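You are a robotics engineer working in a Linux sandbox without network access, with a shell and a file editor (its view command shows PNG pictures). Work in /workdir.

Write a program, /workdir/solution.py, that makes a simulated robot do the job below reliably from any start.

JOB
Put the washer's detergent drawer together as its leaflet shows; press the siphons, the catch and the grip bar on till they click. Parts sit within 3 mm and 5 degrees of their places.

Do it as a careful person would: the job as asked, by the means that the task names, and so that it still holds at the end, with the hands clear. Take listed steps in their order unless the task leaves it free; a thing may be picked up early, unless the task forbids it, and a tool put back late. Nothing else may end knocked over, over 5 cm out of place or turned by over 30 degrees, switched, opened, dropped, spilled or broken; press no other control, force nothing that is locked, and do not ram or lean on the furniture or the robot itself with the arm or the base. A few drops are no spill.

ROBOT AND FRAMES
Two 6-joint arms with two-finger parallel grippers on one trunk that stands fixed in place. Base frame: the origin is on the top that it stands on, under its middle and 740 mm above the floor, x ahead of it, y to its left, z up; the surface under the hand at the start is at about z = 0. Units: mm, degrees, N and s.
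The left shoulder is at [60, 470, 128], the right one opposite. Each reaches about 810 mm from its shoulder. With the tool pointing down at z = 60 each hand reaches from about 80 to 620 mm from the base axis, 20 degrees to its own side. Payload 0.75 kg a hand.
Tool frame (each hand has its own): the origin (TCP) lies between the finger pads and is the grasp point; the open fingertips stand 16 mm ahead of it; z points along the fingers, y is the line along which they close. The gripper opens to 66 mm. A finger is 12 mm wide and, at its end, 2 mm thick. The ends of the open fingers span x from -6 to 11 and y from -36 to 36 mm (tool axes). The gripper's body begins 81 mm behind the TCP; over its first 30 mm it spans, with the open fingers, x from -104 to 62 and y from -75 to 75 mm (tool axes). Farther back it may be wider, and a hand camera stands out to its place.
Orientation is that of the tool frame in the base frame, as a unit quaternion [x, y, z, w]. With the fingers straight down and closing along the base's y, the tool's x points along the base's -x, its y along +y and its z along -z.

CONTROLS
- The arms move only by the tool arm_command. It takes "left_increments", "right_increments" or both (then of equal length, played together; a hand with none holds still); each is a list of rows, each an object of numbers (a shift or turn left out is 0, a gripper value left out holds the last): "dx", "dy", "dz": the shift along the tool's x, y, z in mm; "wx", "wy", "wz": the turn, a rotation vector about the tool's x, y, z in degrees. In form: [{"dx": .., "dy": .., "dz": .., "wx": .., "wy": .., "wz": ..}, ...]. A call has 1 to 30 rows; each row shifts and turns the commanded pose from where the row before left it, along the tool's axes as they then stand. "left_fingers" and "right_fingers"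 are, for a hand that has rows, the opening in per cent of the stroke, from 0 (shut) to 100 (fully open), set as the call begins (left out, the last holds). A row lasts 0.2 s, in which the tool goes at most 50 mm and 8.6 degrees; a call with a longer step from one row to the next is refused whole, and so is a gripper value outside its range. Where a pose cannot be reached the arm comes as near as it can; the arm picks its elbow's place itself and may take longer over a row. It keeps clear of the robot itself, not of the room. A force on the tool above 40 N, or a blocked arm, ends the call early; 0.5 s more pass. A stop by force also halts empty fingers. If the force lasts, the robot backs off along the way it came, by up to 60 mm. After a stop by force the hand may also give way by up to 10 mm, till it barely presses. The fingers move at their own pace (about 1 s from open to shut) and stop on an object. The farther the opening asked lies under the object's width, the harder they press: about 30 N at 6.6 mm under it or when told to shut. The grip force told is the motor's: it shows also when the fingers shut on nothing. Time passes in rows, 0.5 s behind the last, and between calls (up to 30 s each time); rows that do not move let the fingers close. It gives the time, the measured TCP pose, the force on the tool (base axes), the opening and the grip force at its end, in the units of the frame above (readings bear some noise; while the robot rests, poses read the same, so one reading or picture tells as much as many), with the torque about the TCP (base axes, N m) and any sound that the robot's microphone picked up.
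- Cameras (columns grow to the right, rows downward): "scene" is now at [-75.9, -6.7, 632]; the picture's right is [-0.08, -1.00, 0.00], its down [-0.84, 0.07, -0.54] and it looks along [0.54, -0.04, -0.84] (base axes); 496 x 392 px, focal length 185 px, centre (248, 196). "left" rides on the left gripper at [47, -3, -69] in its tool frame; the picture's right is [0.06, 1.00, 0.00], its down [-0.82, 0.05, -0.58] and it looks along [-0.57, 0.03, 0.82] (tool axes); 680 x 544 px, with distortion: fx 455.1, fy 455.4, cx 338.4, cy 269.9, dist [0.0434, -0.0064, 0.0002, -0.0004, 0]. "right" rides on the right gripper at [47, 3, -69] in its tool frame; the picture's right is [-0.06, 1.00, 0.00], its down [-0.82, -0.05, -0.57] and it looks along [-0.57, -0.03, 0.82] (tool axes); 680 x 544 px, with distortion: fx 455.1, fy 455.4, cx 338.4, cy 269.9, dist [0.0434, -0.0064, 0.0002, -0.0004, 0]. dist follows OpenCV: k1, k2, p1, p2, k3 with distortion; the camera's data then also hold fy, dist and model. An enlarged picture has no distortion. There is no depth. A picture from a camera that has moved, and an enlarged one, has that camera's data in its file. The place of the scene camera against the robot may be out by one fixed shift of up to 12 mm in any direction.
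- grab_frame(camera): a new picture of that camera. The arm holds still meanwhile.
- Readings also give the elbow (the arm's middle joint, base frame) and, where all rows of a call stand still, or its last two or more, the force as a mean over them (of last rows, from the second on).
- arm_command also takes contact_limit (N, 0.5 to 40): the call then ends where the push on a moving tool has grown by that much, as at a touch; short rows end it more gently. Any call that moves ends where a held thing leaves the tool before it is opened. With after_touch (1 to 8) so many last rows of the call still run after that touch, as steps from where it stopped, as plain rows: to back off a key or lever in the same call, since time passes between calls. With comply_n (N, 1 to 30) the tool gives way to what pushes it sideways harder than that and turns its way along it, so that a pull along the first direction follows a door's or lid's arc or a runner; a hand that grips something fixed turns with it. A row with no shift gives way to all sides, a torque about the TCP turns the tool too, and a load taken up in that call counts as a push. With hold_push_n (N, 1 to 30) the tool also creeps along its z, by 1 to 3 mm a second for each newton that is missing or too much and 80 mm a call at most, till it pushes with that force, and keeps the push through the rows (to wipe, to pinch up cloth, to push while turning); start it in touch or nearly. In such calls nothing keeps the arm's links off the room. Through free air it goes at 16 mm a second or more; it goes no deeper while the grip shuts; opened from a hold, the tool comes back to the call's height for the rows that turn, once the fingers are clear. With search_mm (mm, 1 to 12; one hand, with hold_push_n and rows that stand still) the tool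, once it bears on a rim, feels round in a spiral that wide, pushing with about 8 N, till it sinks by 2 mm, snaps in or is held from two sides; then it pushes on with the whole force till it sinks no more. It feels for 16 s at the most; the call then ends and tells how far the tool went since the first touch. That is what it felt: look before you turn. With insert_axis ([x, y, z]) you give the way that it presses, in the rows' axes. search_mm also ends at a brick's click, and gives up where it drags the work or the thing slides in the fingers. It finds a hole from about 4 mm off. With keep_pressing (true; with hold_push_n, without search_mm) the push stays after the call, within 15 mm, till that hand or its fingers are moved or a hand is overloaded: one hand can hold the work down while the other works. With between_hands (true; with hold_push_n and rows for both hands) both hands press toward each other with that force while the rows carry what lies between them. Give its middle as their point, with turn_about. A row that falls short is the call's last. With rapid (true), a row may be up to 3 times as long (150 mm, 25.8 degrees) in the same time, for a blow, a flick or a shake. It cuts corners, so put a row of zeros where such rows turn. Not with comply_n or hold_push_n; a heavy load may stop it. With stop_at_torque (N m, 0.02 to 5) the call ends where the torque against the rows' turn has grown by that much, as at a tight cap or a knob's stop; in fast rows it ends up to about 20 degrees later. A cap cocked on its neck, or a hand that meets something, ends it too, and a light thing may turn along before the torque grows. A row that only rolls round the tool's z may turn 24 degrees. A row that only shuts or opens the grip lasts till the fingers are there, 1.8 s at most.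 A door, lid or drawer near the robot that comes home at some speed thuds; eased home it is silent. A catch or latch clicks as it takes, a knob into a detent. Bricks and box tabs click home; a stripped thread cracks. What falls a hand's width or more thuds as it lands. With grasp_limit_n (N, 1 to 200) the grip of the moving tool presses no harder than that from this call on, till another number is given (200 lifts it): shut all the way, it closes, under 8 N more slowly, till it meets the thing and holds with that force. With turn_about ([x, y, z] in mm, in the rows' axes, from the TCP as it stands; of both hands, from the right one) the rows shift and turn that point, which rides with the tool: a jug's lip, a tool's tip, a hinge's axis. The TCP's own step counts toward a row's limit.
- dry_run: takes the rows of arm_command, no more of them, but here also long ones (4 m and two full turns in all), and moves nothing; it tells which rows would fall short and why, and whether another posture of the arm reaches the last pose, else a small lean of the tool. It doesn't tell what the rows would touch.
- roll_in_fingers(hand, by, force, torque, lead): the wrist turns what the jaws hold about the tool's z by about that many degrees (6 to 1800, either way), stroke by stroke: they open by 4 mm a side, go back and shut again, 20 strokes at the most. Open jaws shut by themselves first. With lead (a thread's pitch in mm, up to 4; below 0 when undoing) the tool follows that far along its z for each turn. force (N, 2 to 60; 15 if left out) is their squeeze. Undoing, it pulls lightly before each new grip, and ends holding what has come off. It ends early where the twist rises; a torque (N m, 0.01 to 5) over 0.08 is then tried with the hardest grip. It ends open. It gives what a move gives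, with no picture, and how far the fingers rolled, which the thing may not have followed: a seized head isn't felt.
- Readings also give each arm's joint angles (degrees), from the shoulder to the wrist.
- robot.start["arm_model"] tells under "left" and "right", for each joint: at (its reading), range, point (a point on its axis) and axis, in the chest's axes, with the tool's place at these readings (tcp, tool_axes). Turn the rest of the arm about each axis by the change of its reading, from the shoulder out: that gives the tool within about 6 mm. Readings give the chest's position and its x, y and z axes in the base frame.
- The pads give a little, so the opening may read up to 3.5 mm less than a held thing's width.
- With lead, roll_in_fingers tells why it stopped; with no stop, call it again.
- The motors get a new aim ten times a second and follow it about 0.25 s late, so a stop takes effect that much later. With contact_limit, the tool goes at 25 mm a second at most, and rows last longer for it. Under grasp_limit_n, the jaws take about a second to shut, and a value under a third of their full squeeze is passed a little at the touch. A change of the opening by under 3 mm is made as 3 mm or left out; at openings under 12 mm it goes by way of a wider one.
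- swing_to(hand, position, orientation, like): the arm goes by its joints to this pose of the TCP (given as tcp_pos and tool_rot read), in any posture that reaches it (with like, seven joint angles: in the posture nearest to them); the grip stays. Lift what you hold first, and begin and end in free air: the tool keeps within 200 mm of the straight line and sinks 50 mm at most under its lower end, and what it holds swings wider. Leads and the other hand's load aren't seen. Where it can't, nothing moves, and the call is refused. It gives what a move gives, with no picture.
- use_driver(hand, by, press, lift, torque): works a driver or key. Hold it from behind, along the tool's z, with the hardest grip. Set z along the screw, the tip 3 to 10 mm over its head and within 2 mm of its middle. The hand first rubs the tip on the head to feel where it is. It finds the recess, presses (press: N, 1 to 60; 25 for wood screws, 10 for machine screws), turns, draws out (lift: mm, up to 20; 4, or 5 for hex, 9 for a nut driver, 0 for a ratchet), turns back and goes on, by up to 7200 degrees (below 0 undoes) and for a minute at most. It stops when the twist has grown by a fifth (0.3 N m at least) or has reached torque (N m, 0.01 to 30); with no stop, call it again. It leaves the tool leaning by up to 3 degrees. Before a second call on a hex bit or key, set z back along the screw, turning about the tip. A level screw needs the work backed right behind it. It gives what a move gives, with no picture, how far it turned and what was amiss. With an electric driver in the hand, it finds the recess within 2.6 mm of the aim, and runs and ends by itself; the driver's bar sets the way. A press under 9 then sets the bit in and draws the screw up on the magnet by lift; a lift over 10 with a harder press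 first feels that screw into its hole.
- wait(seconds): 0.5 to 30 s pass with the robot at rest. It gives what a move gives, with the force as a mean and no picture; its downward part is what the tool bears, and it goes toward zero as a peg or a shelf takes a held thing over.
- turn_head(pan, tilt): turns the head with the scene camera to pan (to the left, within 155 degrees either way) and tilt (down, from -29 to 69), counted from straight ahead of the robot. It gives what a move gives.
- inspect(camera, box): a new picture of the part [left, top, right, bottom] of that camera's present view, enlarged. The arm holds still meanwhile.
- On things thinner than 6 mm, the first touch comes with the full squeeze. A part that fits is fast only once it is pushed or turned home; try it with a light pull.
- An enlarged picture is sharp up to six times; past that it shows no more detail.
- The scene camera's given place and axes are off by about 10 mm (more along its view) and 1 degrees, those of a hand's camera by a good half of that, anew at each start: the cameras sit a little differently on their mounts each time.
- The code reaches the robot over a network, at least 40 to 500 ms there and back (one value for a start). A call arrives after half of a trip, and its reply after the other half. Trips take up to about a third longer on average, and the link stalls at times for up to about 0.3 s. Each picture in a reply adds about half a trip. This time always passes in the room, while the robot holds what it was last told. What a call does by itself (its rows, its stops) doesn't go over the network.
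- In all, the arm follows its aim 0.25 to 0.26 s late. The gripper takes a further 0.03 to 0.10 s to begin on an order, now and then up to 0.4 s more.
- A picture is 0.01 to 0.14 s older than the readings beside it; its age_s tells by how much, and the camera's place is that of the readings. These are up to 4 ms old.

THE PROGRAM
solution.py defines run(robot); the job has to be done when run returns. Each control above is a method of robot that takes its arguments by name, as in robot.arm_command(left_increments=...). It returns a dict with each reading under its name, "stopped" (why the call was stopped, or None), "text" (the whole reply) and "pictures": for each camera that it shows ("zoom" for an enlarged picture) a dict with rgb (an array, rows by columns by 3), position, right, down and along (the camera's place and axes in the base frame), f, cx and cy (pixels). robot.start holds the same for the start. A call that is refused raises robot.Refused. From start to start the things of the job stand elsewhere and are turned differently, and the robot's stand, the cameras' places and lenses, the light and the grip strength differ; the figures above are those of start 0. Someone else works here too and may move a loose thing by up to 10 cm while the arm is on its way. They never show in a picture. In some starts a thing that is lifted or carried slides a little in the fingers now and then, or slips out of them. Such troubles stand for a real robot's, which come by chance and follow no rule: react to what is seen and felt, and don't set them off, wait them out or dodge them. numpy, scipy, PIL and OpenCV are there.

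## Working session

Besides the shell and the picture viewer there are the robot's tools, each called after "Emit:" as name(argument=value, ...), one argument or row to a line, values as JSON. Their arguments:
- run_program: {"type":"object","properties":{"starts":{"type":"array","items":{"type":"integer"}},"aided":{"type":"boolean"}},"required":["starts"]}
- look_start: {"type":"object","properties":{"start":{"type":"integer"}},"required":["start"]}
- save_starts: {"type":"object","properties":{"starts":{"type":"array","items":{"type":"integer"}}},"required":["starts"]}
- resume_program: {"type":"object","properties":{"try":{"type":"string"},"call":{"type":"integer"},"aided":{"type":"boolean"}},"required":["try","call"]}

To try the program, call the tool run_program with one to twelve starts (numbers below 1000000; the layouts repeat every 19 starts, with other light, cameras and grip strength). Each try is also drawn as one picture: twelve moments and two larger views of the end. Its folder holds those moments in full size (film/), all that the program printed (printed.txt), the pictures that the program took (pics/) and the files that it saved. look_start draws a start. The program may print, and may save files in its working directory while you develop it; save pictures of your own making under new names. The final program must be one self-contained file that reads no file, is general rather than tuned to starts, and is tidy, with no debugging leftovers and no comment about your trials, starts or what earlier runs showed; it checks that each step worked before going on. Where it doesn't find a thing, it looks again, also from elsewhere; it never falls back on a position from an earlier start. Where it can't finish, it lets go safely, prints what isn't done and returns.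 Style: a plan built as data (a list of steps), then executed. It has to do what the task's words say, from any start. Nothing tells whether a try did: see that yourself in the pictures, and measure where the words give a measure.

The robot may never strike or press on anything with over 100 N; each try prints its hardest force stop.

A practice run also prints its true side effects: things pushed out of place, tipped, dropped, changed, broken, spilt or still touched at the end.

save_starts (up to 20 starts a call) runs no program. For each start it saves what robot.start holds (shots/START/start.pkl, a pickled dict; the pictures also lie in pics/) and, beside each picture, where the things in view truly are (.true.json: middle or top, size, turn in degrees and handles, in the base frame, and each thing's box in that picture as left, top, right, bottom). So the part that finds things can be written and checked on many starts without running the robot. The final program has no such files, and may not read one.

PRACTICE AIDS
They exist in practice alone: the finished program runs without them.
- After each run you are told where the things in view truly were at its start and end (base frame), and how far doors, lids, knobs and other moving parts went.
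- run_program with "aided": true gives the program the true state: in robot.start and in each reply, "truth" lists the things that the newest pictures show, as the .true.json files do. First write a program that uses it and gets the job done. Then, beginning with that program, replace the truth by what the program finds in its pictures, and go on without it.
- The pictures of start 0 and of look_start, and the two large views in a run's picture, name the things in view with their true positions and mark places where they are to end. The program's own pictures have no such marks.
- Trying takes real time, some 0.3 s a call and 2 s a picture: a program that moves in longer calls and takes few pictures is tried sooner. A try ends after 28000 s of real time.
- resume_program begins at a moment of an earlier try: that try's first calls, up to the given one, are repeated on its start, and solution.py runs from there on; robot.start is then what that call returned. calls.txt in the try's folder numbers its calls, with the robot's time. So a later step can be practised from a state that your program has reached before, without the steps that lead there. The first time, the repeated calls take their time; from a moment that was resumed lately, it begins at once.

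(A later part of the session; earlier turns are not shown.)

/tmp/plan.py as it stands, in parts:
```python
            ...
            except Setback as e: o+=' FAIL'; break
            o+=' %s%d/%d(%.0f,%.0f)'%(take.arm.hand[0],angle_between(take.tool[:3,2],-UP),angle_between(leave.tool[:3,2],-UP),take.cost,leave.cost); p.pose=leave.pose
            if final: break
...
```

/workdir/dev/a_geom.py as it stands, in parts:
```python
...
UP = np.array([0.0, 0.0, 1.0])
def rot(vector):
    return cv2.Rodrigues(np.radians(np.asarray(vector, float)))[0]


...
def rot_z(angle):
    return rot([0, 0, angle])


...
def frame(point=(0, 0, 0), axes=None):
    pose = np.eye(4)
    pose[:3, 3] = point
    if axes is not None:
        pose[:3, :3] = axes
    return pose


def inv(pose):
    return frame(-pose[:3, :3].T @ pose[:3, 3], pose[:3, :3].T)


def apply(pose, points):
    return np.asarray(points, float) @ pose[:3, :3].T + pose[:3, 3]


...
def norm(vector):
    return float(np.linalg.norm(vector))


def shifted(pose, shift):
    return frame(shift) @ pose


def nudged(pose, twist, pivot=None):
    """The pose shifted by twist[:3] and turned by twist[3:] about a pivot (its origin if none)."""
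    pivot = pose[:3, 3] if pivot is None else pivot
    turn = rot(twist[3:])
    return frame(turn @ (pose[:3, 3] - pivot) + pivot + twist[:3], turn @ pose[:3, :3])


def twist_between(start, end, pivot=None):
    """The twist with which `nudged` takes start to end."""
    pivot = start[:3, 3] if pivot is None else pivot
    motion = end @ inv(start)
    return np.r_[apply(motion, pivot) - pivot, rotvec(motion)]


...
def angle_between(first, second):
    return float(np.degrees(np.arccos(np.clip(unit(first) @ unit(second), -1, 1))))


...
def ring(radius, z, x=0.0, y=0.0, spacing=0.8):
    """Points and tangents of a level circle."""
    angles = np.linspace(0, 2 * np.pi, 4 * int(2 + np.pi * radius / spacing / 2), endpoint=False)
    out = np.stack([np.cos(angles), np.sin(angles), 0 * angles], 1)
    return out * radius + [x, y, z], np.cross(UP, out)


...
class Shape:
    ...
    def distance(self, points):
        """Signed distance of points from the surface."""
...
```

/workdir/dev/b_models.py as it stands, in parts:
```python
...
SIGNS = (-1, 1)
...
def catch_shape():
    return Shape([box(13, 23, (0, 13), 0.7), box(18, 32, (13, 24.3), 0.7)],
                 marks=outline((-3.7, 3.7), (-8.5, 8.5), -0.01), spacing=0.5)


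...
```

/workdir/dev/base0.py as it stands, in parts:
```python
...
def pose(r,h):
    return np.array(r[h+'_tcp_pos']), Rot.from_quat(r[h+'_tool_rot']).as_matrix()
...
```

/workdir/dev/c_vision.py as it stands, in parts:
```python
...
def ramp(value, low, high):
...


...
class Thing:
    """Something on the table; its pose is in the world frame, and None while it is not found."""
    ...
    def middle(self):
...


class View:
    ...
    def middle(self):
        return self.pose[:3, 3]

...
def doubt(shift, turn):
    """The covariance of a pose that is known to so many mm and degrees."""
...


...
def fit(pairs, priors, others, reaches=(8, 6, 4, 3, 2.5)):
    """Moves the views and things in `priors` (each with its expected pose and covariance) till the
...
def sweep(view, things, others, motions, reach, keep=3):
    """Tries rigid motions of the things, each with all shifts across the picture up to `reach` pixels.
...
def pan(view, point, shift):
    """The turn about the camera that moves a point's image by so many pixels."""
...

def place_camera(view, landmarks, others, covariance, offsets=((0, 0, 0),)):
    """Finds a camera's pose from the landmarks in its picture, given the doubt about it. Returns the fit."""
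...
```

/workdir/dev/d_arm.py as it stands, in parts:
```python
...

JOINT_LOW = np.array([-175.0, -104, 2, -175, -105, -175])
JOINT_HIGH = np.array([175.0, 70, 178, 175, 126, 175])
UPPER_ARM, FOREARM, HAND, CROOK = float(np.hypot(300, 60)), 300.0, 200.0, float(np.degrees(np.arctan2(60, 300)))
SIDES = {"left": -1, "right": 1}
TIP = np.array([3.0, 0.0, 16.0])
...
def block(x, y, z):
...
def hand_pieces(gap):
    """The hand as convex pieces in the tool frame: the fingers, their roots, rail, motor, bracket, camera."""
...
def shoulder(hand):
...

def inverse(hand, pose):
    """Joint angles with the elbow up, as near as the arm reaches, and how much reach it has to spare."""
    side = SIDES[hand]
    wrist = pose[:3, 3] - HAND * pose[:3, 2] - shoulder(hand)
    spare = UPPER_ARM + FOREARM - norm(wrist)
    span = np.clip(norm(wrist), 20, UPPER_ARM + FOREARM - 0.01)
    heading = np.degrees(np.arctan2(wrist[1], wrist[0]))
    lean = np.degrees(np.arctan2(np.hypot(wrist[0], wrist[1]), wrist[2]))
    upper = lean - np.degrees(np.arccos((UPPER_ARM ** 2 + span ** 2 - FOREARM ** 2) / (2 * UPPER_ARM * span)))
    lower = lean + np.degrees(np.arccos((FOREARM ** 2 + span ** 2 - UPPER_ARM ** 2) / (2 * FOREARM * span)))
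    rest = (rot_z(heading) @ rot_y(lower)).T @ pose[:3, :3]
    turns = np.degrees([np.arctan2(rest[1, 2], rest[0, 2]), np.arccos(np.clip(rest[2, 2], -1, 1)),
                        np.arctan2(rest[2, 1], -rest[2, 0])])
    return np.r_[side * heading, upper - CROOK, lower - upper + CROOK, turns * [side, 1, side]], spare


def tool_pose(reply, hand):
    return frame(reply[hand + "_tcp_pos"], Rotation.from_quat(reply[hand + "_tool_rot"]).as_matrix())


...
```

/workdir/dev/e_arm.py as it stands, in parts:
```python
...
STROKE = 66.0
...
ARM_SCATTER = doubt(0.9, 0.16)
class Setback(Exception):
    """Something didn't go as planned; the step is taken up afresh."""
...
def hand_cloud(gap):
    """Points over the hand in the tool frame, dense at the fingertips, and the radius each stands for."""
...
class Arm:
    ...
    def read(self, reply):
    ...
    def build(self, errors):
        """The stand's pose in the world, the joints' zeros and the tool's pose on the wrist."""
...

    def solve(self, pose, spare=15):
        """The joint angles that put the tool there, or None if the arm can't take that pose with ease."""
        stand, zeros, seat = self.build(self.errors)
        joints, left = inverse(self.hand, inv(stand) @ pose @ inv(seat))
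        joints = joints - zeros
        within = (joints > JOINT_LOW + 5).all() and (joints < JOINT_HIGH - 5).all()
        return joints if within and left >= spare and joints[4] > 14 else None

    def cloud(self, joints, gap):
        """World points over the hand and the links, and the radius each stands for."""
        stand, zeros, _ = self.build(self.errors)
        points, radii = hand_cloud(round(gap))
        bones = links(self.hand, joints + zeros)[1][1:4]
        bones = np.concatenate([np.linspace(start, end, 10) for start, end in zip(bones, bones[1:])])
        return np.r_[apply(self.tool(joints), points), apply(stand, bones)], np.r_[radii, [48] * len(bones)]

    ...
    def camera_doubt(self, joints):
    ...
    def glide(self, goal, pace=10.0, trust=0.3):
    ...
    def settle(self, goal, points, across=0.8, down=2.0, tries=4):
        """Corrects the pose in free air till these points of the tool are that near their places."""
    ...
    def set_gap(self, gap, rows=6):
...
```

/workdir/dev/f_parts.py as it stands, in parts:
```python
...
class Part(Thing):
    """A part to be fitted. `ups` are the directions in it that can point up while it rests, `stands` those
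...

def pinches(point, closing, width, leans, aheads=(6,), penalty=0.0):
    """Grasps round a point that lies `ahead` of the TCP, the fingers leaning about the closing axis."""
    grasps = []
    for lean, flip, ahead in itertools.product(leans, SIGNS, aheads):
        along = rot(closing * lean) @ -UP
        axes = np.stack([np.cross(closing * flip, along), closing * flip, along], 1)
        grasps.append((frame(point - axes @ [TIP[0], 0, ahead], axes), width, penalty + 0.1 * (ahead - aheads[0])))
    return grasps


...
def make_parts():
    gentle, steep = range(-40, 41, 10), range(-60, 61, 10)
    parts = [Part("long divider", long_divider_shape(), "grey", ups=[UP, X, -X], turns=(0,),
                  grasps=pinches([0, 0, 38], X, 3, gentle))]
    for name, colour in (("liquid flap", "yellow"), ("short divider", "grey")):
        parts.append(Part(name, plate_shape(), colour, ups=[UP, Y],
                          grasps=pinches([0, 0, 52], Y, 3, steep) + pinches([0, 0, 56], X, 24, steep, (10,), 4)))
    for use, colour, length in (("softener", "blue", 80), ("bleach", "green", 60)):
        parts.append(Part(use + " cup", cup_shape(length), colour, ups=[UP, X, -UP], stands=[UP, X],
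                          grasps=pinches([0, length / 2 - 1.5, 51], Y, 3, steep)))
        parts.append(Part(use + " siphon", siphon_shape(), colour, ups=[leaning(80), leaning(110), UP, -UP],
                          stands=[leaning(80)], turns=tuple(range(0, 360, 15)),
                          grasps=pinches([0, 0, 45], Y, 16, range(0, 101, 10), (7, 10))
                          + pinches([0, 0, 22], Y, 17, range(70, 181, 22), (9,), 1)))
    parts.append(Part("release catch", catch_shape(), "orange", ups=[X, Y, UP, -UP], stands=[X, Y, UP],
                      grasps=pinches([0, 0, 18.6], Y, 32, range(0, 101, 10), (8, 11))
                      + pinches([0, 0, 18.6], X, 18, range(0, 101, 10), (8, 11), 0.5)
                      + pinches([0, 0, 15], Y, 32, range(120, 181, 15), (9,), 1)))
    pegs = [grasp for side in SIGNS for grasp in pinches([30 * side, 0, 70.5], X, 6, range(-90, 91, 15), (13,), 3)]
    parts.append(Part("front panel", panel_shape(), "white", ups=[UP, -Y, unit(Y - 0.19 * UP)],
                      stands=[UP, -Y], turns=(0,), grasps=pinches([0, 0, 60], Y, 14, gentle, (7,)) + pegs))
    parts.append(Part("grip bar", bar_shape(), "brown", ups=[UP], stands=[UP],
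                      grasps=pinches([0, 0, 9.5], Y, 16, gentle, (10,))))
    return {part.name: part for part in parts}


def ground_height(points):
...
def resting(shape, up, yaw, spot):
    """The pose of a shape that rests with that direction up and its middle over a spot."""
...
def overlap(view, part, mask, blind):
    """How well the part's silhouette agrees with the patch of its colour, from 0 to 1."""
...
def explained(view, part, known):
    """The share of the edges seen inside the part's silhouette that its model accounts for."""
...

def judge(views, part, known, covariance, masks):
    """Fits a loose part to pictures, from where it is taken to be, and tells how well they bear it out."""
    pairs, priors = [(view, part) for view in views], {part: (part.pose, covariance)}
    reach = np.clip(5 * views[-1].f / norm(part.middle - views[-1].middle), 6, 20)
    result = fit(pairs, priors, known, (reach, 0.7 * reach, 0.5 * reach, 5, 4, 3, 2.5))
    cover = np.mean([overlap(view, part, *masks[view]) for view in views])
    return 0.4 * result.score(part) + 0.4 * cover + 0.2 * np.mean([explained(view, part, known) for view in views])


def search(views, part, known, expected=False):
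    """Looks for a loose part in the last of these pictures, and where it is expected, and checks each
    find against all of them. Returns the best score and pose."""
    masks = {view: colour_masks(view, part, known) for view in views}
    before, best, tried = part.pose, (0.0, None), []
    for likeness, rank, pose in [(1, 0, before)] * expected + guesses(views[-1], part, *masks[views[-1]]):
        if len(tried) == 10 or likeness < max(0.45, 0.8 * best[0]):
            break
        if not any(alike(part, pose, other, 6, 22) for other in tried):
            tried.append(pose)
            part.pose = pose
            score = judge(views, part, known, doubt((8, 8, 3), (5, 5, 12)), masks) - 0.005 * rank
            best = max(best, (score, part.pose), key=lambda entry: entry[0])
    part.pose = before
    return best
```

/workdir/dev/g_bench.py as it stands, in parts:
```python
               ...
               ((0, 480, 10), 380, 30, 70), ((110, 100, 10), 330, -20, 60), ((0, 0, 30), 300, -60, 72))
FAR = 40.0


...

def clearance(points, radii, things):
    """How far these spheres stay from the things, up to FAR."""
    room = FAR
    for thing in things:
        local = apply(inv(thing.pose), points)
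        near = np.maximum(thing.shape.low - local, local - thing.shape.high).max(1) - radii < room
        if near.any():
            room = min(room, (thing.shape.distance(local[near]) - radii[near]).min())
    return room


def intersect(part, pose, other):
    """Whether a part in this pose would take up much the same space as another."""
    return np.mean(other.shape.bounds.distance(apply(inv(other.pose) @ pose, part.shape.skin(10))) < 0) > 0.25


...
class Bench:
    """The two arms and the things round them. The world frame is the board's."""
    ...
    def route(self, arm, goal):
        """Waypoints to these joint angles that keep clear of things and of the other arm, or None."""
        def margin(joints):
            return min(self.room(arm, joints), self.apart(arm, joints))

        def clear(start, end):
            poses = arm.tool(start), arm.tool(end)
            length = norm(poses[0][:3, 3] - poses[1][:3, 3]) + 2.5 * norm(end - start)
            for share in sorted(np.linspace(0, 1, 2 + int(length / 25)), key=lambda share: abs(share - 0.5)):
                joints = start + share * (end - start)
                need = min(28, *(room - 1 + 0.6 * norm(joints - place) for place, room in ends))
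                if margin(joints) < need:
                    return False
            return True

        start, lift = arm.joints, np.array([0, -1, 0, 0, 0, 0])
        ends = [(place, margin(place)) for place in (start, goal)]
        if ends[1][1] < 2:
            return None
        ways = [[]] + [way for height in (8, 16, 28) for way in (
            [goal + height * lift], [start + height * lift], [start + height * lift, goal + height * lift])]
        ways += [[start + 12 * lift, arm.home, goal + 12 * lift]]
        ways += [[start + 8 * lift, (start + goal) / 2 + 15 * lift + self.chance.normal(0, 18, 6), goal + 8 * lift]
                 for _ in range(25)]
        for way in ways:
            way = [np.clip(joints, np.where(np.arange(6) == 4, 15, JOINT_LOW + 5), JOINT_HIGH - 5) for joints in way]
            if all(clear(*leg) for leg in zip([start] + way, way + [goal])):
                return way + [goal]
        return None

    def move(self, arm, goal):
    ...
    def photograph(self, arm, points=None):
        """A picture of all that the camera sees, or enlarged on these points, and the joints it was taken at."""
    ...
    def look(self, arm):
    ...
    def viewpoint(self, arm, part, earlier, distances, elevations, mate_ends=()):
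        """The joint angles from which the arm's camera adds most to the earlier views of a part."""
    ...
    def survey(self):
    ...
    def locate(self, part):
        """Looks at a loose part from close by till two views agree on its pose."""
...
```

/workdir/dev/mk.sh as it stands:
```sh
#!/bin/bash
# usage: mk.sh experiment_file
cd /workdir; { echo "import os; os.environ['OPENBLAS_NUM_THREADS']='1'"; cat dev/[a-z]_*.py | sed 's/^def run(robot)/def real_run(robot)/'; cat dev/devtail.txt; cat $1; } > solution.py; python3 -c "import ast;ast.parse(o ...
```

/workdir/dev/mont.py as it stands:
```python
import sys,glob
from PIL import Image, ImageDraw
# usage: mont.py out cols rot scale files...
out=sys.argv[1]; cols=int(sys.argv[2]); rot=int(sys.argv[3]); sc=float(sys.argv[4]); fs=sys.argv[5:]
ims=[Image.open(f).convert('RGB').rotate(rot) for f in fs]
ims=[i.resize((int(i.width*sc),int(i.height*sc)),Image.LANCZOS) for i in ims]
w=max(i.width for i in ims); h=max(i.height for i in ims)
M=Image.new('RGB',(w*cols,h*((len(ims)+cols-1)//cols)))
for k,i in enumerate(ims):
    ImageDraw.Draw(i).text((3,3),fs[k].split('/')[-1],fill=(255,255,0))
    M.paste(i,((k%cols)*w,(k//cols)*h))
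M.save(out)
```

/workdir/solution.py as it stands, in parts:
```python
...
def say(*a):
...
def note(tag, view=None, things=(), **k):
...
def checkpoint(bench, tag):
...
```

```bash
cd /workdir; python3 - <<'E'
s=open('/workdir/dev/d_arm.py').read()
a=s.index('def inverse('); b=s.index('def tool_pose(')
s=s[:a]+'''def inverse(hand, poses):
    """For a pose or an array of them: the joint angles with the elbow up, and the reach left to spare."""
    side = SIDES[hand]
    x, y, z = np.moveaxis(poses[..., :3, 3] - HAND * poses[..., :3, 2] - shoulder(hand), -1, 0)
    span = np.sqrt(x ** 2 + y ** 2 + z ** 2)
    spare, span = UPPER_ARM + FOREARM - span, np.clip(span, 20, UPPER_ARM + FOREARM - 0.01)
    heading, lean = np.arctan2(y, x), np.arctan2(np.hypot(x, y), z)
    upper = lean - np.arccos((UPPER_ARM ** 2 + span ** 2 - FOREARM ** 2) / (2 * UPPER_ARM * span))
    lower = lean + np.arccos((FOREARM ** 2 + span ** 2 - UPPER_ARM ** 2) / (2 * FOREARM * span))
    east, north, up = np.moveaxis(poses[..., :3, :3], (-2, -1), (0, 1))
    out, across = np.cos(heading) * east + np.sin(heading) * north, np.cos(heading) * north - np.sin(heading) * east
    under, along = np.cos(lower) * out - np.sin(lower) * up, np.sin(lower) * out + np.cos(lower) * up
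    joints = [side * heading, upper, lower - upper, side * np.arctan2(across[2], under[2]),
              np.arccos(np.clip(along[2], -1, 1)), side * np.arctan2(along[1], -along[0])]
    return np.degrees(np.stack(joints, -1)) + [0, -CROOK, CROOK, 0, 0, 0], spare


'''+s[b:]
open('/workdir/dev/d_arm.py','w').write(s)

s=open('/workdir/dev/e_arm.py').read()
a=s.index('    def solve('); b=s.index('    def cloud(')
s=s[:a]+'''    def reach(self, poses, spare):
        """The joint angles for an array of tool poses, and which of these the arm can take with ease."""
        stand, zeros, seat = self.build(self.errors)
        joints, left = inverse(self.hand, inv(stand) @ poses @ inv(seat))
        joints = joints - zeros
        return joints, ((joints > JOINT_LOW) & (joints < JOINT_HIGH)).all(-1) & (left >= spare)

    def solve(self, pose, spare=15):
        joints, able = self.reach(pose, spare)
        return joints if able else None

'''+s[b:]
open('/workdir/dev/e_arm.py','w').write(s)
s=open('/workdir/dev/d_arm.py').read()
s=s.replace('''JOINT_LOW = np.array([-175.0, -104, 2, -175, -105, -175])
JOINT_HIGH = np.array([175.0, 70, 178, 175, 126, 175])''','''JOINT_LOW = np.array([-170.0, -99, 7, -170, 13, -170])
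JOINT_HIGH = np.array([170.0, 66, 173, 170, 121, 170])''')
open('/workdir/dev/d_arm.py','w').write(s)

s=open('/workdir/dev/g_bench.py').read()
s=s.replace("np.clip(joints, np.where(np.arange(6) == 4, 15, JOINT_LOW + 5), JOINT_HIGH - 5)","np.clip(joints, JOINT_LOW, JOINT_HIGH)")
a=s.index('def clearance('); b=s.index('def intersect(')
s=s[:a]+'''def clearance(points, radii, things, room=40.0):
    """How far these spheres stay from the things, if that is less than `room`."""
    low, high = (points - radii[:, None]).min(0), (points + radii[:, None]).max(0)
    for thing in things:
        corners = apply(thing.pose, thing.shape.bounds.corners)
        if (corners.min(0) - high).max() < room and (low - corners.max(0)).max() < room:
            local = apply(inv(thing.pose), points)
            near = np.maximum(thing.shape.low - local, local - thing.shape.high).max(1) - radii < room
            if near.any():
                room = min(room, (thing.shape.distance(local[near]) - radii[near]).min())
    return room


'''+s[b:]
s=s.replace("FAR = 40.0\n","")
open('/workdir/dev/g_bench.py','w').write(s)

s=open('/workdir/dev/f_parts.py').read()
s=s.replace('''def pinches(point, closing, width, leans, aheads=(6,), penalty=0.0):''','''def pinches(point, closing, width, leans, aheads=(6,), penalty=0.0, unleaned=-UP):''')
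s=s.replace("along = rot(closing * lean) @ -UP","along = rot(closing * lean) @ unleaned")
s=s.replace("penalty + 0.1 * (ahead - aheads[0])","penalty + 0.25 * (ahead - aheads[0])")
a=s.index('    parts.append(Part("release catch"'); b=s.index('    pegs = ')
s=s[:a]+'''    parts.append(Part("release catch", catch_shape(), "orange", ups=[X, Y, UP, -UP], stands=[X, Y, UP],
                      grasps=pinches([0, 0, 18.6], Y, 32, range(0, 101, 10), (8, 11, 14, 17))
                      + pinches([0, 0, 18.6], X, 18, range(0, 101, 10), (8, 11), 0.5)
                      + pinches([0, 0, 16], Y, 32, range(120, 181, 15), (10, 13), 1)
                      + pinches([0, 0, 6], Y, 23, range(90, 181, 15), (11, 14), 1)
                      + pinches([0, 0, 12], UP, 24, range(0, 151, 30), (11, 14, 17), 1.5, X)))
'''+s[b:]
s=s.replace("pinches([0, 0, 60], Y, 14, gentle, (7,))","pinches([0, 0, 60], Y, 14, gentle, (10, 12))")
s=s.replace("pinches([0, 0, 9.5], Y, 16, gentle, (10,))","pinches([0, 0, 9.5], Y, 16, gentle, (10, 12))")
s=s.replace("range(0, 101, 10), (7, 10))","range(0, 101, 10), (7, 10, 13))")
open('/workdir/dev/f_parts.py','w').write(s)
E
cat > dev/h_grasp.py <<'E'


# ---------------------------------------------------------------- choosing grasps

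STANDOFF, LIFT, REGRASP_COST = 60.0, 45.0, 5.0
SPOTS = [(x, side * y) for x in (-130, -60, 10, 80) for y in (210, 280, 350) for side in SIGNS]
SPOTS += [(-240, y) for y in range(-200, 201, 100)] + [(-130, 0)]


@dataclass
class Access:
    """How an arm takes or leaves a part: the part's pose, the tool's pose in it and the fingers' opening."""
    arm: Arm
    pose: np.ndarray
    grasp: np.ndarray
    width: float
    opening: float = 0.0
    tightness: float = np.inf

    @property
    def tool(self):
        return self.pose @ self.grasp


def backed(tool, distance):
    return tool @ frame([0, 0, -distance])


def hand_room(tool, gap, things):
    points, radii = hand_cloud(round(gap))
    return clearance(apply(tool, points), radii, things, 10.0)


def strain(arm, tools, rise):
    """How awkward each of these tool poses is for the arm; infinite if it can't come, stay and go."""
    joints, able = arm.reach(tools, 20)
    able &= arm.reach(backed(tools, STANDOFF), 10)[1] & arm.reach(shifted(tools, rise * UP), 10)[1]
    cost = (2 * (1 + tools[..., 2, 2]) + ramp(joints[..., 2], 55, 35) + ramp(joints[..., 4], 35, 14)
            + ramp(abs(joints[..., 5]), 130, 170) + ramp(abs(joints[..., 3]), 60, 120))
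    return np.where(able & (tools[..., 2, 2] < -0.45), cost, np.inf)


class Planner:
    """Finds a grasp that takes a part to its seat, or the first of a few with stops to regrasp between."""

    def __init__(self, bench, part):
        self.bench, self.part = bench, part
        self.others = [thing for thing in bench.things if thing is not part] + [bench.table, bench.pole]
        self.grasps = [(grasp, width, penalty) for grasp, width, penalty in part.grasps
                       if hand_room(grasp, width + 1.5, [Thing("", part.shape, pose=np.eye(4))]) > -1]
        self.twins = np.array([frame(axes=rot_z(turn)) for turn in part.turns])
        self.poses, self.costs, self.checked = [], [], {}

    def add(self, pose, rise=LIFT):
        """Adds a pose of the part, with a hopeful cost for each arm, grasp and twin of the pose."""
        tools = pose @ self.twins @ np.array([grasp for grasp, _, _ in self.grasps])[:, None]
        corners = np.array([np.concatenate(hand_pieces(width + 9)) for _, width, _ in self.grasps])
        lowest = (tools[..., 2, :3] @ corners.transpose(0, 2, 1)).min(-1) + tools[..., 2, 3]
        penalty = np.array([[penalty] for _, _, penalty in self.grasps])
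        penalty = np.where(lowest > apply(pose, self.part.shape.corners)[:, 2].min() - 2, penalty, np.inf)
        self.poses.append(pose)
        self.costs.append(np.concatenate([strain(arm, tools, rise) + penalty for arm in self.bench.arms]))

    def access(self, index, hold, twin):
        """The access with the widest opening that has room; its tightness is infinite if none has."""
        grasp, width, _ = self.grasps[hold % len(self.grasps)]
        way = Access(self.bench.arms[hold // len(self.grasps)], self.poses[index] @ self.twins[twin], grasp, width)
        things = self.others + [Thing("", self.part.shape, pose=way.pose)]
        for wider in (22, 14, 9):
            way.opening = min(max(width + wider, 13), STROKE)
            rooms = list(itertools.takewhile(lambda room: room > min(2, wider / 10), (
                hand_room(backed(way.tool, back), way.opening, things) for back in (0, 12, 30))))
            if len(rooms) == 3:
                spare = min(hand_room(backed(way.tool, STANDOFF), STROKE, things),
                            hand_room(shifted(way.tool, 20 * UP), width, self.others))
                if spare > 3:
                    way.tightness = (22 - wider) / 10 + 1.5 * ramp(min(rooms), 4, 1) + 2 * ramp(spare, 10, 3)
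                break
        return way

    def stops(self):
        """Poses in which the part could be set down, on free and level spots."""
        part, reach = self.part, self.part.shape.radius + 15
        disc = np.concatenate([ring(share * reach, 6.5, spacing=6)[0] for share in (0.1, 0.4, 0.7, 1)])
        spots = []
        for spot in np.array(SPOTS, float):
            ground = ground_height(0.7 * disc + np.r_[spot, 0])
            if np.ptp(ground) == 0 and clearance(disc + np.r_[spot, ground[0]], 0 * ground, self.others) > 4:
                spots.append(spot)
        spots.sort(key=lambda spot: norm(spot - self.poses[0][:2, 3]) + norm(spot - self.poses[1][:2, 3]))
        spots = spots[:3] + sorted(spots[3:], key=lambda spot: abs(spot[1]))[:1]
        return [resting(part.shape, up, yaw, spot) for spot in spots for up in part.stands
                for yaw in range(0, 180 if up[2] > 0.99 and len(part.turns) > 1 else 360, 30)]

    def cheapest(self):
        """The cheapest chain of (pose, hold, twin) from the first pose to the second, as far as is known."""
        costs = np.array([cost.min(1) for cost in self.costs])
        ahead = [costs[1]]
        for _ in range(2 * (len(costs) > 2)):
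            ahead.append((costs + (costs + ahead[-1]).min(1, keepdims=True)).min(0) + REGRASP_COST)
        totals = [(costs[0] + later).min() for later in ahead]
        level, index, chain = int(np.argmin(totals)), 0, []
        for level in range(level, -1, -1):
            hold = int((costs[index] + ahead[level]).argmin())
            after = int((costs[:, hold] + (costs + ahead[level - 1]).min(1)).argmin()) if level else 1
            chain += [(place, hold, int(self.costs[place][hold].argmin())) for place in (index, after)]
            index = after
        return min(totals), chain

    def plan(self, seat, rise):
        """Returns the access to take the part by, the one to leave it by, and whether that is at its seat."""
        self.add(self.part.pose)
        self.add(seat, rise)
        while True:
            total, chain = self.cheapest()
            unchecked = [link for link in chain if link not in self.checked]
            if total > 2 * REGRASP_COST and len(self.poses) == 2 and (stops := self.stops()):
                for stop in stops:
                    self.add(stop)
            elif total == np.inf:
                raise Setback(f"no grasp takes the {self.part.name} to its place")
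            elif unchecked:
                index, hold, twin = link = unchecked[0]
                self.checked[link] = self.access(*link)
                self.costs[index][hold, twin] += self.checked[link].tightness
            else:
                return self.checked[chain[0]], self.checked[chain[1]], chain[1][0] == 1
E
sed -i 's/take.cost,leave.cost/take.tightness,leave.tightness/' /tmp/plan.py
timeout 250 python3 /tmp/plan.py "range(0,19,2)" 0 > /tmp/p0.txt 2>&1 & timeout 250 python3 /tmp/plan.py "range(1,19,2)" 0 > /tmp/p1.txt 2>&1; wait; cat /tmp/p0.txt /tmp/p1.txt
```

```text
0 lodi l10/10(0,0) | lifl l0/0(0,0) | shdi l30/30(0,0) | socu r40/40(0,0) | blcu r10/10(0,0) | sosi r30/50(0,2) | blsi r40/40(0,1) | reca r50/40(1,0) | frpa l10/10(0,0) | grba l10/10(0,0)
2 lodi l10/10(0,0) | lifl l0/0(0,0) | shdi l30/30(0,0) | socu r40/40(0,0) | blcu r10/10(0,0) | sosi r40/40(1,1) | blsi r40/40(0,1) | reca r30/60(0,0) r0/0(0,0) 3s | frpa l10/10(0,0) | grba l10/10(0,0)
4 lodi l10/10(0,0) | lifl l0/0(0,0) | shdi l30/30(0,0) | socu r40/40(0,0) | blcu r10/10(0,0) | sosi r41/40(1,0) | blsi r10/10(0,0) r40/40(0,1) 2s | reca r30/60(0,2) r50/40(1,0) 3s | frpa l10/10(0,0) | grba l10/10(0,0)
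6 lodi l10/10(0,0) | lifl l0/0(0,0) | shdi l30/30(0,0) | socu r40/40(0,0) | blcu r10/10(0,0) | sosi r30/50(0,2) | blsi r41/40(1,0) | reca r0/0(0,0) r50/40(1,0) 4s | frpa l0/0(0,0) | grba l10/10(0,0)
8 lodi l10/10(0,0) | lifl l0/0(0,0) | shdi l20/20(0,0) | socu r20/20(0,0) | blcu r0/0(0,0) | sosi r30/50(0,0) | blsi r23/12(0,0) r40/40(0,1) 5s | reca r50/40(1,0) | frpa l10/10(0,0) | grba l10/10(0,0)
10 lodi l10/10(0,0) | lifl l0/0(0,0) | shdi l30/30(0,0) | socu r40/40(0,0) | blcu r10/10(0,0) | sosi r40/40(0,1) | blsi r40/40(0,1) | reca l0/0(2,0) r50/40(1,0) 4s | frpa l10/10(0,0) | grba l10/10(0,0)
12 lodi l10/10(0,0) | lifl l0/0(0,0) | shdi l30/30(0,0) | socu r40/40(0,0) | blcu r10/10(0,0) | sosi r40/40(0,1) | blsi r40/40(0,0) | reca r0/0(1,0) r50/40(1,0) 4s | frpa l10/10(0,0) | grba l10/10(0,0)
14 lodi l10/10(0,0) | lifl l0/0(0,0) | shdi l30/30(0,0) | socu r40/40(0,0) | blcu r10/10(0,0) | sosi r40/40(0,0) | blsi r40/40(0,1) | reca r10/10(0,0) r50/40(1,0) 5s | frpa l10/10(0,0) | grba l10/10(0,0)
16 lodi r0/0(0,0) | lifl l20/20(0,0) | shdi l60/60(0,0) | socu r20/20(0,0) | blcu r0/0(0,0) | sosi r32/50(0,0) | blsi r30/50(0,2) | reca r50/40(1,0) | frpa l10/10(0,0) | grba l10/10(0,0)
18 lodi l10/10(0,0) | lifl l0/0(0,0) | shdi l30/30(0,0) | socu r40/40(0,0) | blcu r10/10(0,0) | sosi r40/40(0,1) | blsi r50/30(1,1) | reca r50/40(1,0) | frpa FAIL | grba l10/10(0,0)
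1 lodi l10/10(0,0) | lifl l0/0(0,0) | shdi l30/30(0,0) | socu r40/40(0,0) | blcu r10/10(0,0) | sosi r40/40(0,1) | blsi r23/12(0,0) r40/40(0,1) 3s | reca r50/40(1,0) | frpa l0/0(0,0) | grba FAIL
3 lodi r0/0(0,0) | lifl l10/10(0,0) | shdi l60/60(0,0) | socu r20/20(0,0) | blcu r0/0(0,0) | sosi r20/10(0,0) r40/40(0,0) | blsi r40/40(0,1) | reca FAIL | frpa l10/10(0,0) | grba l10/10(0,0)
5 lodi l10/10(0,0) | lifl l0/0(0,0) | shdi l30/30(0,0) | socu r40/40(0,0) | blcu r10/10(0,0) | sosi r40/40(0,1) | blsi r51/30(1,1) | reca r50/40(1,0) | frpa l10/10(0,0) | grba l10/10(0,0)
7 lodi l10/10(0,0) | lifl l0/0(0,0) | shdi l20/20(0,0) | socu r20/20(0,0) | blcu r0/0(0,0) | sosi r23/12(0,0) r30/50(0,0) | blsi r40/40(0,1) | reca r50/40(1,0) | frpa l0/0(0,0) | grba l10/10(0,0)
9 lodi l10/10(0,0) | lifl l0/0(0,0) | shdi l30/30(0,0) | socu r40/40(0,0) | blcu r10/10(0,0) | sosi r40/40(0,1) | blsi r40/40(0,1) | reca r10/10(0,0) r50/40(1,0) 4s | frpa l10/10(0,0) | grba l10/10(0,0)
11 lodi l10/10(0,0) | lifl l0/0(0,0) | shdi l30/30(0,0) | socu r40/40(0,0) | blcu r10/10(0,0) | sosi r40/40(0,1) | blsi r0/0(0,0) r40/40(0,1) 2s | reca r40/50(0,0) | frpa l10/10(0,0) | grba l10/10(0,0)
13 lodi l10/10(0,0) | lifl l0/0(0,0) | shdi l30/30(0,0) | socu r40/40(0,0) | blcu r10/10(0,0) | sosi r41/40(0,0) | blsi r40/40(0,1) | reca l10/10(0,0) r50/40(1,0) 3s | frpa l10/10(0,0) | grba l10/10(0,0)
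15 lodi l10/10(0,0) | lifl l0/0(0,0) | shdi l30/30(0,0) | socu r40/40(0,0) | blcu r10/10(0,0) | sosi r40/40(0,1) | blsi r23/12(0,0) r40/40(0,1) 3s | reca r40/50(2,1) | frpa FAIL | grba l10/10(0,0)
17 lodi l10/10(0,0) | lifl l0/0(0,0) | shdi l30/30(0,0) | socu r40/40(0,0) | blcu r10/10(0,0) | sosi r40/40(0,0) | blsi r40/40(0,1) | reca r40/50(0,0) | frpa l10/10(0,0) | grba l10/10(0,0)
```

```bash
cd /workdir; python3 - <<'E'
s=open('/workdir/dev/f_parts.py').read()
a=s.index('def judge('); b=s.index('def search(')
s=s[:a]+'''def refine(views, part, known, covariance, reach=5.0):
    """Fits a part to pictures from up to `reach` mm off. The last picture's camera is the one trusted."""
    priors = {part: (part.pose, covariance), **{view: (view.pose, ARM_SCATTER) for view in views[:-1]}}
    reach = np.clip(reach * views[-1].f / norm(part.middle - views[-1].middle), 6, 20)
    result = fit([(view, part) for view in views], priors, known, (reach, 0.7 * reach, 0.5 * reach, 5, 4, 3, 2.5))
    for view in views[:-1]:
        view.pose = priors[view][0]
    return result


def judge(views, part, known, masks):
    """Fits a loose part to pictures, from where it is taken to be, and tells how well they bear it out."""
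    edges = refine(views, part, known, doubt((8, 8, 3), (5, 5, 12))).score(part)
    cover = np.mean([overlap(view, part, *masks[view]) for view in views])
    return 0.4 * edges + 0.4 * cover + 0.2 * np.mean([explained(view, part, known) for view in views])


'''+s[b:]
s=s.replace("judge(views, part, known, doubt((8, 8, 3), (5, 5, 12)), masks)","judge(views, part, known, masks)")
open('/workdir/dev/f_parts.py','w').write(s)
E
cat > dev/i_hands.py <<'E'


# ---------------------------------------------------------------- taking, watching and leaving parts

FINGERTIPS = np.array([TIP + 8 * X, TIP - 8 * X])


def take(bench, part, way):
    """Checks the part's pose once more from just above it, grips it and lifts it."""
    arm, part.pose = way.arm, way.pose
    bench.move(arm, arm.solve(backed(way.tool, STANDOFF), 0))
    view = bench.look(arm)
    result = refine(part.sightings + [view], part, bench.things, doubt(2.5, 2), 4)
    note("pregrasp", view, [part], score=result.score(view), n=result.counts.get((view, part)), moved=twist_between(way.pose, part.pose, part.middle))
    if result.counts.get((view, part), 0) > 15 and result.score(view) < 0.4:
        part.pose = way.pose
        raise Setback(f"the {part.name} isn't where it was")
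    way.pose = part.pose
    arm.set_gap(way.opening)
    for back, across, down in ((22, 1.5, 4), (0, 1.2, 1.5)):
        arm.glide(backed(way.tool, back))
        arm.settle(backed(way.tool, back), FINGERTIPS, across, down)
    miss = twist_between(np.eye(4), inv(way.tool) @ arm.tool())
    arm.set_gap(0, 8)
    note("gripped", gap=arm.gap, width=way.width, miss=miss, after=twist_between(np.eye(4), inv(way.tool) @ arm.tool()))
    arm.load, arm.grip = part, inv(way.grasp @ nudged(np.eye(4), miss * [1, 0, 1, 0, 1, 0]))
    part.sightings = []
    arm.glide(shifted(arm.tool(), LIFT * UP), 7)
    note("lifted", gap=arm.gap)


def grip_doubt(arm, shift, turn):
    """The covariance of a held part's pose, from the doubts along and about the tool's axes."""
    tool = arm.tool()
    lever = np.radians(np.cross(tool[:3, :3].T, arm.load.middle - tool[:3, 3])).T
    rates = np.block([[tool[:3, :3], lever], [np.zeros((3, 3)), tool[:3, :3]]])
    return rates @ doubt(shift, turn) @ rates.T


def sight(bench, arm, points):
    """An enlarged picture of these points, placed by the drawer body alone."""
    picture, joints = bench.photograph(arm, points)
    view = bench.view(arm, joints, picture)
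    expected = view.pose
    score = place_camera(view, [bench.body], bench.things, 2 * arm.camera_doubt(joints) + doubt((1.5, 1.5, 0), 0)).score(view)
    note("sight", score=score, off=twist_between(expected, view.pose, points.mean(0)))
    return view


def track(bench, arm, views, shift, turn):
    """Measures the pose of what the arm holds, which may be off by so much along and about the tool's axes."""
    part, tool, view = arm.load, arm.tool(), views[-1]
    expected, covariance = part.pose, grip_doubt(arm, shift, turn)
    steps = int(turn[1] * np.radians(part.shape.radius) / 0.6)
    motions = [nudged(np.eye(4), np.r_[0, 0, 0, angle * tool[:3, 1]], apply(tool, [TIP[0], 0, 8]))
               for angle in np.linspace(-2.5, 2.5, 2 * steps + 1) * turn[1] * (steps > 0)]
    reach = 2.5 * max(shift) * view.f / norm(part.middle - view.middle) + 4
    starts = [pan(view, part.middle, pixels) @ motion @ expected
              for motion, pixels in sweep(view, [part], bench.things, motions, reach)]
    results = []
    for part.pose in [expected] + starts:
        result = fit([(view, part) for view in views], {part: (expected, covariance)}, bench.things, (10, 8, 6, 4, 3, 2.5))
        results.append((result.score(part), part.pose))
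    score, part.pose = max(results, key=lambda entry: entry[0])
    note("track", view, [part, bench.body], score=score, moved=twist_between(expected, part.pose, part.middle))
    arm.grip = inv(tool) @ part.pose
    return score


def measure(bench, arm, host, seat):
    """Has the other hand's camera measure the held part against its host, from two sides."""
    part, watcher, views = arm.load, arm.mate, []
    ends = [arm.joints, arm.solve(host.pose @ seat @ inv(arm.grip), 0)]
    distance = max(200, 2.2 * part.shape.radius)
    for _ in range(2):
        joints = bench.viewpoint(watcher, part, views, (distance, distance + 60), (22, 34, 48),
                                 [place for place in ends if place is not None])
        if joints is None:
            raise Setback(f"no view of the {part.name} in the hand")
        before = part.pose
        bench.move(watcher, joints)
        part.pose = arm.tool() @ arm.grip
        for view in views:
            view.pose = part.pose @ inv(before) @ view.pose
        views.append(sight(bench, watcher, watched(part, host.pose @ seat)))
        score = track(bench, arm, views, (2.5, 2, 2.5), (1.5, 5, 1.5))
    return score


def watched(part, seat):
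    """The points to keep in the picture while a part goes to its seat."""
    corners = part.shape.bounds.corners
    return np.r_[apply(part.pose, corners), apply(seat, corners), seat[:3, 3] + block((-45, 45), (-45, 45), (45,))]
E
cat > dev/j_plan.py <<'E'


# ---------------------------------------------------------------- the plan

@dataclass(frozen=True)
class Step:
    """A part, what it goes on, its seat there, and how far above that seat it first meets something."""
    part: str
    host: str
    seat: tuple
    entry: float


PLAN = [
    Step("long divider", "drawer body", (5, 0, 4), 48),
    Step("liquid flap", "drawer body", (-29.7, 45, 4), 48),
    Step("short divider", "drawer body", (-29.7, -45, 4), 48),
    Step("softener cup", "drawer body", (34.8, 68, 4), 48),
    Step("bleach cup", "drawer body", (34.8, -12, 4), 48),
    Step("softener siphon", "softener cup", (0, 0, 6), 32),
    Step("bleach siphon", "bleach cup", (0, 0, 6), 32),
    Step("release catch", "drawer body", (35, -85, 36), 12),
    Step("front panel", "drawer body", (0, 144.5, 0), 50),
    Step("grip bar", "front panel", (0, 0, 66), 8),
]
E
cat > /tmp/x1.txt <<'E'
def dev_run(robot):
    b = Bench(robot); b.survey()
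    for a in b.arms: say(a.hand, 'err', a.errors, 'mount', twist_between(a.told_mount, a.mount), 'bal', a.balance, 'lag', a.lag)
    for p in b.parts.values(): say(p.name, None if p.pose is None else (p.middle.round(), round(angle_between(p.pose[:3,2], UP))), round(p.score, 2))
    checkpoint(b, 'survey')
    step = PLAN[0]; part = b.parts[step.part]; host = b.body; seat = frame(step.seat)
    b.locate(part)
    way, leave, final = Planner(b, part).plan(host.pose @ seat, step.entry + 35)
    take(b, part, way); arm = way.arm
    b.move(arm, arm.solve(shifted(leave.pose, (step.entry + 35) * UP) @ inv(arm.grip), 0))
    arm.glide(shifted(leave.pose, (step.entry + 12) * UP) @ inv(arm.grip))
    measure(b, arm, host, seat)
    say('rel', twist_between(host.pose @ seat, part.pose))
    checkpoint(b, 'hover')
E
dev/mk.sh /tmp/x1.txt
```

```text
(no output)
```

Emit:
run_program(
  starts=[0,1,3],
)

```text
start 0: the program ran to its end; ended at 187 s after 63 calls; force stops 0; side effects: drawer long is still touched; picture: runs/017_start0/film.png
truly, at the start (base frame, mm): long divider middle [251.0, 0.0, 33.0], turned -90.0 degrees; short divider middle [259.0, 310.0, 40.0], turned -90.0 degrees; liquid flap middle [319.0, 310.0, 40.0], turned -90.0 degrees; softener cup middle [343.0, -392.0, 39.0], turned -58.0 degrees; bleach cup middle [400.0, -258.0, 39.0], turned -94.0 degrees; front panel middle [449.0, 239.0, 46.0], turned -90.0 degrees; softener siphon middle [427.0, -345.0, 22.0], turned -104.0 degrees; bleach siphon middle [529.0, -379.0, 22.0], turned 24.0 degrees; release catch middle [233.0, -298.0, 18.0], turned 58.0 degrees; grip bar middle [419.0, 287.0, 17.0], turned -104.0 degrees; drawer body middle [389.0, 3.0, 37.0], turned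 -90.0 degrees; detergent drawer board middle [379.0, 10.0, 12.0], turned -90.0 degrees; detergent drawer leaflet middle [649.0, 10.0, 133.0], turned -90.0 degrees
truly, at the end (base frame, mm): long divider middle [391.0, -1.0, 91.0], turned -90.0 degrees; short divider middle [259.0, 310.0, 40.0], turned -90.0 degrees; liquid flap middle [319.0, 310.0, 40.0], turned -90.0 degrees; softener cup middle [343.0, -392.0, 39.0], turned -58.0 degrees; bleach cup middle [400.0, -258.0, 39.0], turned -94.0 degrees; front panel middle [449.0, 239.0, 46.0], turned -90.0 degrees; softener siphon middle [427.0, -345.0, 22.0], turned -104.0 degrees; release catch middle [233.0, -298.0, 18.0], turned 58.0 degrees; grip bar middle [419.0, 287.0, 17.0], turned -104.0 degrees; drawer body middle [389.0, 4.0, 37.0], turned -90.0 degrees; detergent drawer board middle [379.0, 10.0, 12.0], turned -90.0 degrees; detergent drawer leaflet middle [649.0, 10.0, 133.0], turned -90.0 degrees

start 1: the program ran to its end; ended at 166 s after 60 calls; force stops 0; side effects: drawer long is still touched; picture: runs/017_start1/film.png
truly, at the start (base frame, mm): long divider middle [251.0, 0.0, 33.0], turned -90.0 degrees; short divider middle [259.0, 310.0, 40.0], turned -90.0 degrees; liquid flap middle [319.0, 310.0, 40.0], turned -90.0 degrees; softener cup middle [555.0, -363.0, 38.0], turned -173.0 degrees; bleach cup middle [384.0, -230.0, 39.0], turned -90.0 degrees; front panel middle [411.0, 398.0, 46.0], turned 93.0 degrees; softener siphon middle [437.0, -467.0, 13.0], turned 87.0 degrees; bleach siphon middle [461.0, -405.0, 16.0], turned -38.0 degrees; release catch middle [323.0, -272.0, 18.0], turned 178.0 degrees; grip bar middle [555.0, 291.0, 15.0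], turned -104.0 degrees; drawer body middle [389.0, 4.0, 37.0], turned -90.0 degrees; detergent drawer board middle [379.0, 10.0, 12.0], turned -90.0 degrees; detergent drawer leaflet middle [649.0, 10.0, 133.0], turned -90.0 degrees
truly, at the end (base frame, mm): long divider middle [389.0, 0.0, 94.0], turned -90.0 degrees; short divider middle [259.0, 310.0, 40.0], turned -90.0 degrees; liquid flap middle [319.0, 310.0, 40.0], turned -90.0 degrees; softener cup middle [555.0, -363.0, 38.0], turned -173.0 degrees; bleach cup middle [384.0, -230.0, 39.0], turned -90.0 degrees; front panel middle [411.0, 398.0, 46.0], turned 93.0 degrees; softener siphon middle [437.0, -467.0, 13.0], turned 87.0 degrees; bleach siphon middle [461.0, -405.0, 16.0], turned -38.0 degrees; release catch middle [323.0, -272.0, 18.0], turned 178.0 degrees; grip bar middle [555.0, 291.0, 15.0], turned -104.0 degrees; drawer body middle [389.0, 4.0, 37.0], turned -90.0 degrees; detergent drawer board middle [379.0, 10.0, 12.0], turned -90.0 degrees; detergent drawer leaflet middle [649.0, 10.0, 133.0], turned -90.0 degrees

start 3: the program ran to its end; ended at 21 s after 9 calls; force stops 0; side effects: none; picture: runs/017_start3/film.png
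truly, at the start (base frame, mm): long divider middle [251.0, -50.0, 33.0], turned -90.0 degrees; short divider middle [259.0, 260.0, 40.0], turned -90.0 degrees; liquid flap middle [319.0, 260.0, 40.0], turned -90.0 degrees; softener cup middle [507.0, -341.0, 39.0], turned 90.0 degrees; bleach cup middle [390.0, -324.0, 39.0], turned 177.0 degrees; front panel middle [422.0, 219.0, 46.0], turned 160.0 degrees; softener siphon middle [399.0, -467.0, 16.0], turned -101.0 degrees; bleach siphon middle [353.0, -420.0, 22.0], turned 27.0 degrees; release catch middle [210.0, 36.0, 18.0], turned 35.0 degrees; grip bar middle [389.0, 355.0, 17.0], turned -161.0 degrees; drawer body middle [389.0, -47.0, 37.0], turned -90.0 degrees; detergent drawer board middle [379.0, -40.0, 12.0], turned -90.0 degrees; detergent drawer leaflet middle [649.0, -40.0, 133.0], turned -90.0 degrees
truly, at the end (base frame, mm): long divider middle [251.0, -50.0, 33.0], turned -90.0 degrees; short divider middle [259.0, 260.0, 40.0], turned -90.0 degrees; liquid flap middle [319.0, 260.0, 40.0], turned -90.0 degrees; softener cup middle [507.0, -341.0, 39.0], turned 90.0 degrees; bleach cup middle [390.0, -324.0, 39.0], turned 177.0 degrees; front panel middle [422.0, 219.0, 46.0], turned 160.0 degrees; softener siphon middle [399.0, -467.0, 16.0], turned -101.0 degrees; bleach siphon middle [353.0, -420.0, 22.0], turned 27.0 degrees; release catch middle [210.0, 36.0, 18.0], turned 35.0 degrees; grip bar middle [389.0, 355.0, 17.0], turned -161.0 degrees; drawer body middle [389.0, -47.0, 37.0], turned -90.0 degrees; detergent drawer board middle [379.0, -40.0, 12.0], turned -90.0 degrees; detergent drawer leaflet middle [649.0, -40.0, 133.0], turned -90.0 degrees
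Traceback (most recent call last):
  File "solution.py", line 1764, in run
    try: dev_run(robot)
         ~~~~~~~^^^^^^^
  File "solution.py", line 1768, in dev_run
    b = Bench(robot); b.survey()
                      ~~~~~~~~^^
  File "solution.py", line 1408, in survey
    self.calibrate(arm)
    ~~~~~~~~~~~~~~^^^^^
  File "solution.py", line 1380, in calibrate
    raise Setback(f"the {arm.hand} camera doesn't find the drawer body")
<run_path>.Setback: the left camera doesn't find the drawer body
```

```bash
cd /workdir; tail -n +37 runs/017_start0/dev.txt; tail -n +13 runs/017_start1/dev.txt | grep -v scan; head -5 runs/017_start3/dev.txt; python3 dev/mont.py /tmp/m.png 3 0 0.75 runs/017_start0/v*{locate,pregrasp,track}.jpg
```

```text
[39 120s] CHECKPOINT survey call 39 cpu 28
[41 125s] v025_fix score=0.66 off=[-0.07 -0.15 0.77 0.13 0.07 -0.02]
[41 125s] v026_locate score=0.75 moved=[-0.60 -0.31 0.83 0.15 -0.07 0.00] at=[-138.2 -0.31 33.8] tilt=0.17
[43 132s] v027_fix score=0.87 off=[-0.03 -0.22 -0.72 0.01 0.16 0.01]
[43 132s] v028_locate score=0.74 moved=[0.14 -0.33 -1.02 -0.08 -0.11 -0.11] at=[-138.0 -0.64 32.8] tilt=0.19
[46 148s] v029_fix score=0.88 off=[0.12 0.30 0.54 -0.07 0.04 0.05]
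[46 148s] v030_pregrasp score=0.85 n=191 moved=[0.42 0.49 0.44 -0.03 -0.68 0.24]
[53 162s] gripped gap=1.90 width=3 miss=[0.57 0.13 1.10 -0.07 0.14 0.02] after=[-0.29 0.13 0.38 0.01 -0.09 -0.08]
[54 165s] lifted gap=1.90
[59 177s] sight score=0.78 off=[-0.02 -0.00 -0.66 -0.00 0.05 -0.02]
[59 177s] v031_track score=0.76 moved=[0.02 -1.47 -7.5 0.12 -0.07 -0.23]
[63 186s] sight score=0.75 off=[-0.21 -0.24 0.00 0.12 -0.18 0.03]
[63 186s] v032_track score=0.79 moved=[-0.22 0.21 0.29 -0.04 0.03 -0.03]
[63 186s] rel [-0.56 -1.03 51.71 -0.    0.31 -0.13]
[63 186s] CHECKPOINT hover call 63 cpu 38
[30 82s] v013_fix score=0.87 off=[11.8 8.4 2.58 2.71 5.6 -1.39]
[30 82s] v014_fix score=0.88 off=[3.24 -0.90 -0.22 0.40 0.29 -0.08]
[30 82s] v015_fix score=0.85 off=[2.25 0.25 0.57 0.45 0.21 -0.04]
[30 82s] v016_fix score=0.77 off=[2.40 0.10 0.09 0.09 0.66 0.05]
[32 86s] v017_fix score=0.84 off=[-2.70 0.47 0.54 -0.01 -0.19 0.07]
[34 94s] v019_fix score=0.83 off=[-0.52 -0.56 1.06 0.12 0.07 0.06]
[36 102s] v021_fix score=0.74 off=[-1.33 -0.67 -1.18 0.17 -0.04 0.02]
[38 110s] v023_fix score=0.86 off=[1.04 -0.47 1.56 -0.13 0.18 -0.08]
[39 116s] left err [ 0.25  0.03 -0.31 -3.   -2.17 -1.9   0.26 10.88 -0.89  0.15  0.23 -0.55  0.75  0.17  0.13  0.29  0.46  0.07] mount [ 3.11  3.57 -0.84 -0.01 -0.54 -0.19] bal [0.8  0.84 0.91] lag [ 0.8   0.18 -0.18 -0.71  0.12  0.73]
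[39 116s] right err [-1.35  0.69 -0.2   6.6   0.06  0.75 21.09  6.68  2.41  0.3  -0.45 -0.7   0.52  0.68 -0.38  0.01  0.54  0.02] mount [-3.28 -1.61  5.63  0.26 -0.88  0.52] bal [0.99 1.07 1.19] lag [ 0.14 -0.25 -0.01 -0.13  0.11  0.08]
[39 116s] long divider (array([-138.,    0.,   33.]), 0) 0.7
[39 116s] liquid flap (array([-70., 310.,  40.]), 0) 0.7
[39 116s] short divider (array([-130.,  310.,   40.]), 0) 0.7
[39 116s] softener cup (array([ 168., -363.,   37.]), 12) 0.89
[39 116s] softener siphon (array([  49., -467.,   10.]), 81) 0.83
[39 116s] bleach cup (array([  -5., -230.,   38.]), 1) 0.8
[39 116s] bleach siphon (array([  74., -406.,   13.]), 111) 0.75
[39 116s] release catch (array([ -66., -271.,   17.]), 87) 0.86
[39 116s] front panel (array([ 22., 398.,  46.]), 0) 0.8
[39 116s] grip bar (array([170., 293.,   8.]), 8) 0.77
[39 116s] CHECKPOINT survey call 39 cpu 24
[41 120s] v025_fix score=0.69 off=[0.17 -0.01 -0.31 -0.05 0.10 0.03]
[41 120s] v026_locate score=0.74 moved=[0.01 -0.54 -0.36 -0.09 -0.42 -0.03] at=[-137.5 -0.54 32.6] tilt=0.43
[43 127s] v027_fix score=0.91 off=[-0.02 -0.00 0.18 -0.01 0.05 -0.04]
[43 127s] v028_locate score=0.76 moved=[-0.49 0.02 0.19 -0.02 0.42 -0.03] at=[-138.0 -0.52 32.8] tilt=0.11
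[45 132s] v029_fix score=0.90 off=[-0.45 0.31 0.55 -0.02 0.05 -0.03]
[45 132s] v030_pregrasp score=0.86 n=187 moved=[0.19 0.05 -0.35 0.01 -0.57 -0.06]
[52 146s] gripped gap=1.90 width=3 miss=[0.45 -0.82 -0.23 0.19 0.15 0.16] after=[0.57 -0.34 0.11 -0.04 0.23 0.27]
[53 149s] lifted gap=1.90
[58 161s] sight score=0.86 off=[0.19 0.38 -0.69 -0.01 0.09 0.19]
[58 161s] v031_track score=0.82 moved=[0.25 1.46 0.40 -0.14 -0.10 0.20]
[60 165s] sight score=0.75 off=[-0.88 1.13 -0.82 -0.13 -0.02 0.19]
[60 165s] v032_track score=0.83 moved=[-0.56 -0.72 0.79 0.06 -0.17 0.04]
[60 165s] rel [-2.07  0.26 54.68  0.19  0.2   0.1 ]
[60 165s] CHECKPOINT hover call 60 cpu 31
[9 21s] v001_fix score=0.80 off=[-8.3 -6.1 0.31 0.50 0.28 4.27]
[9 21s] v002_fix score=0.78 off=[3.12 -3.25 0.06 0.39 -0.07 -0.10]
[9 21s] Traceback (most recent call last):
  File "solution.py", line 1764, in run
    try: dev_run(robot)
```

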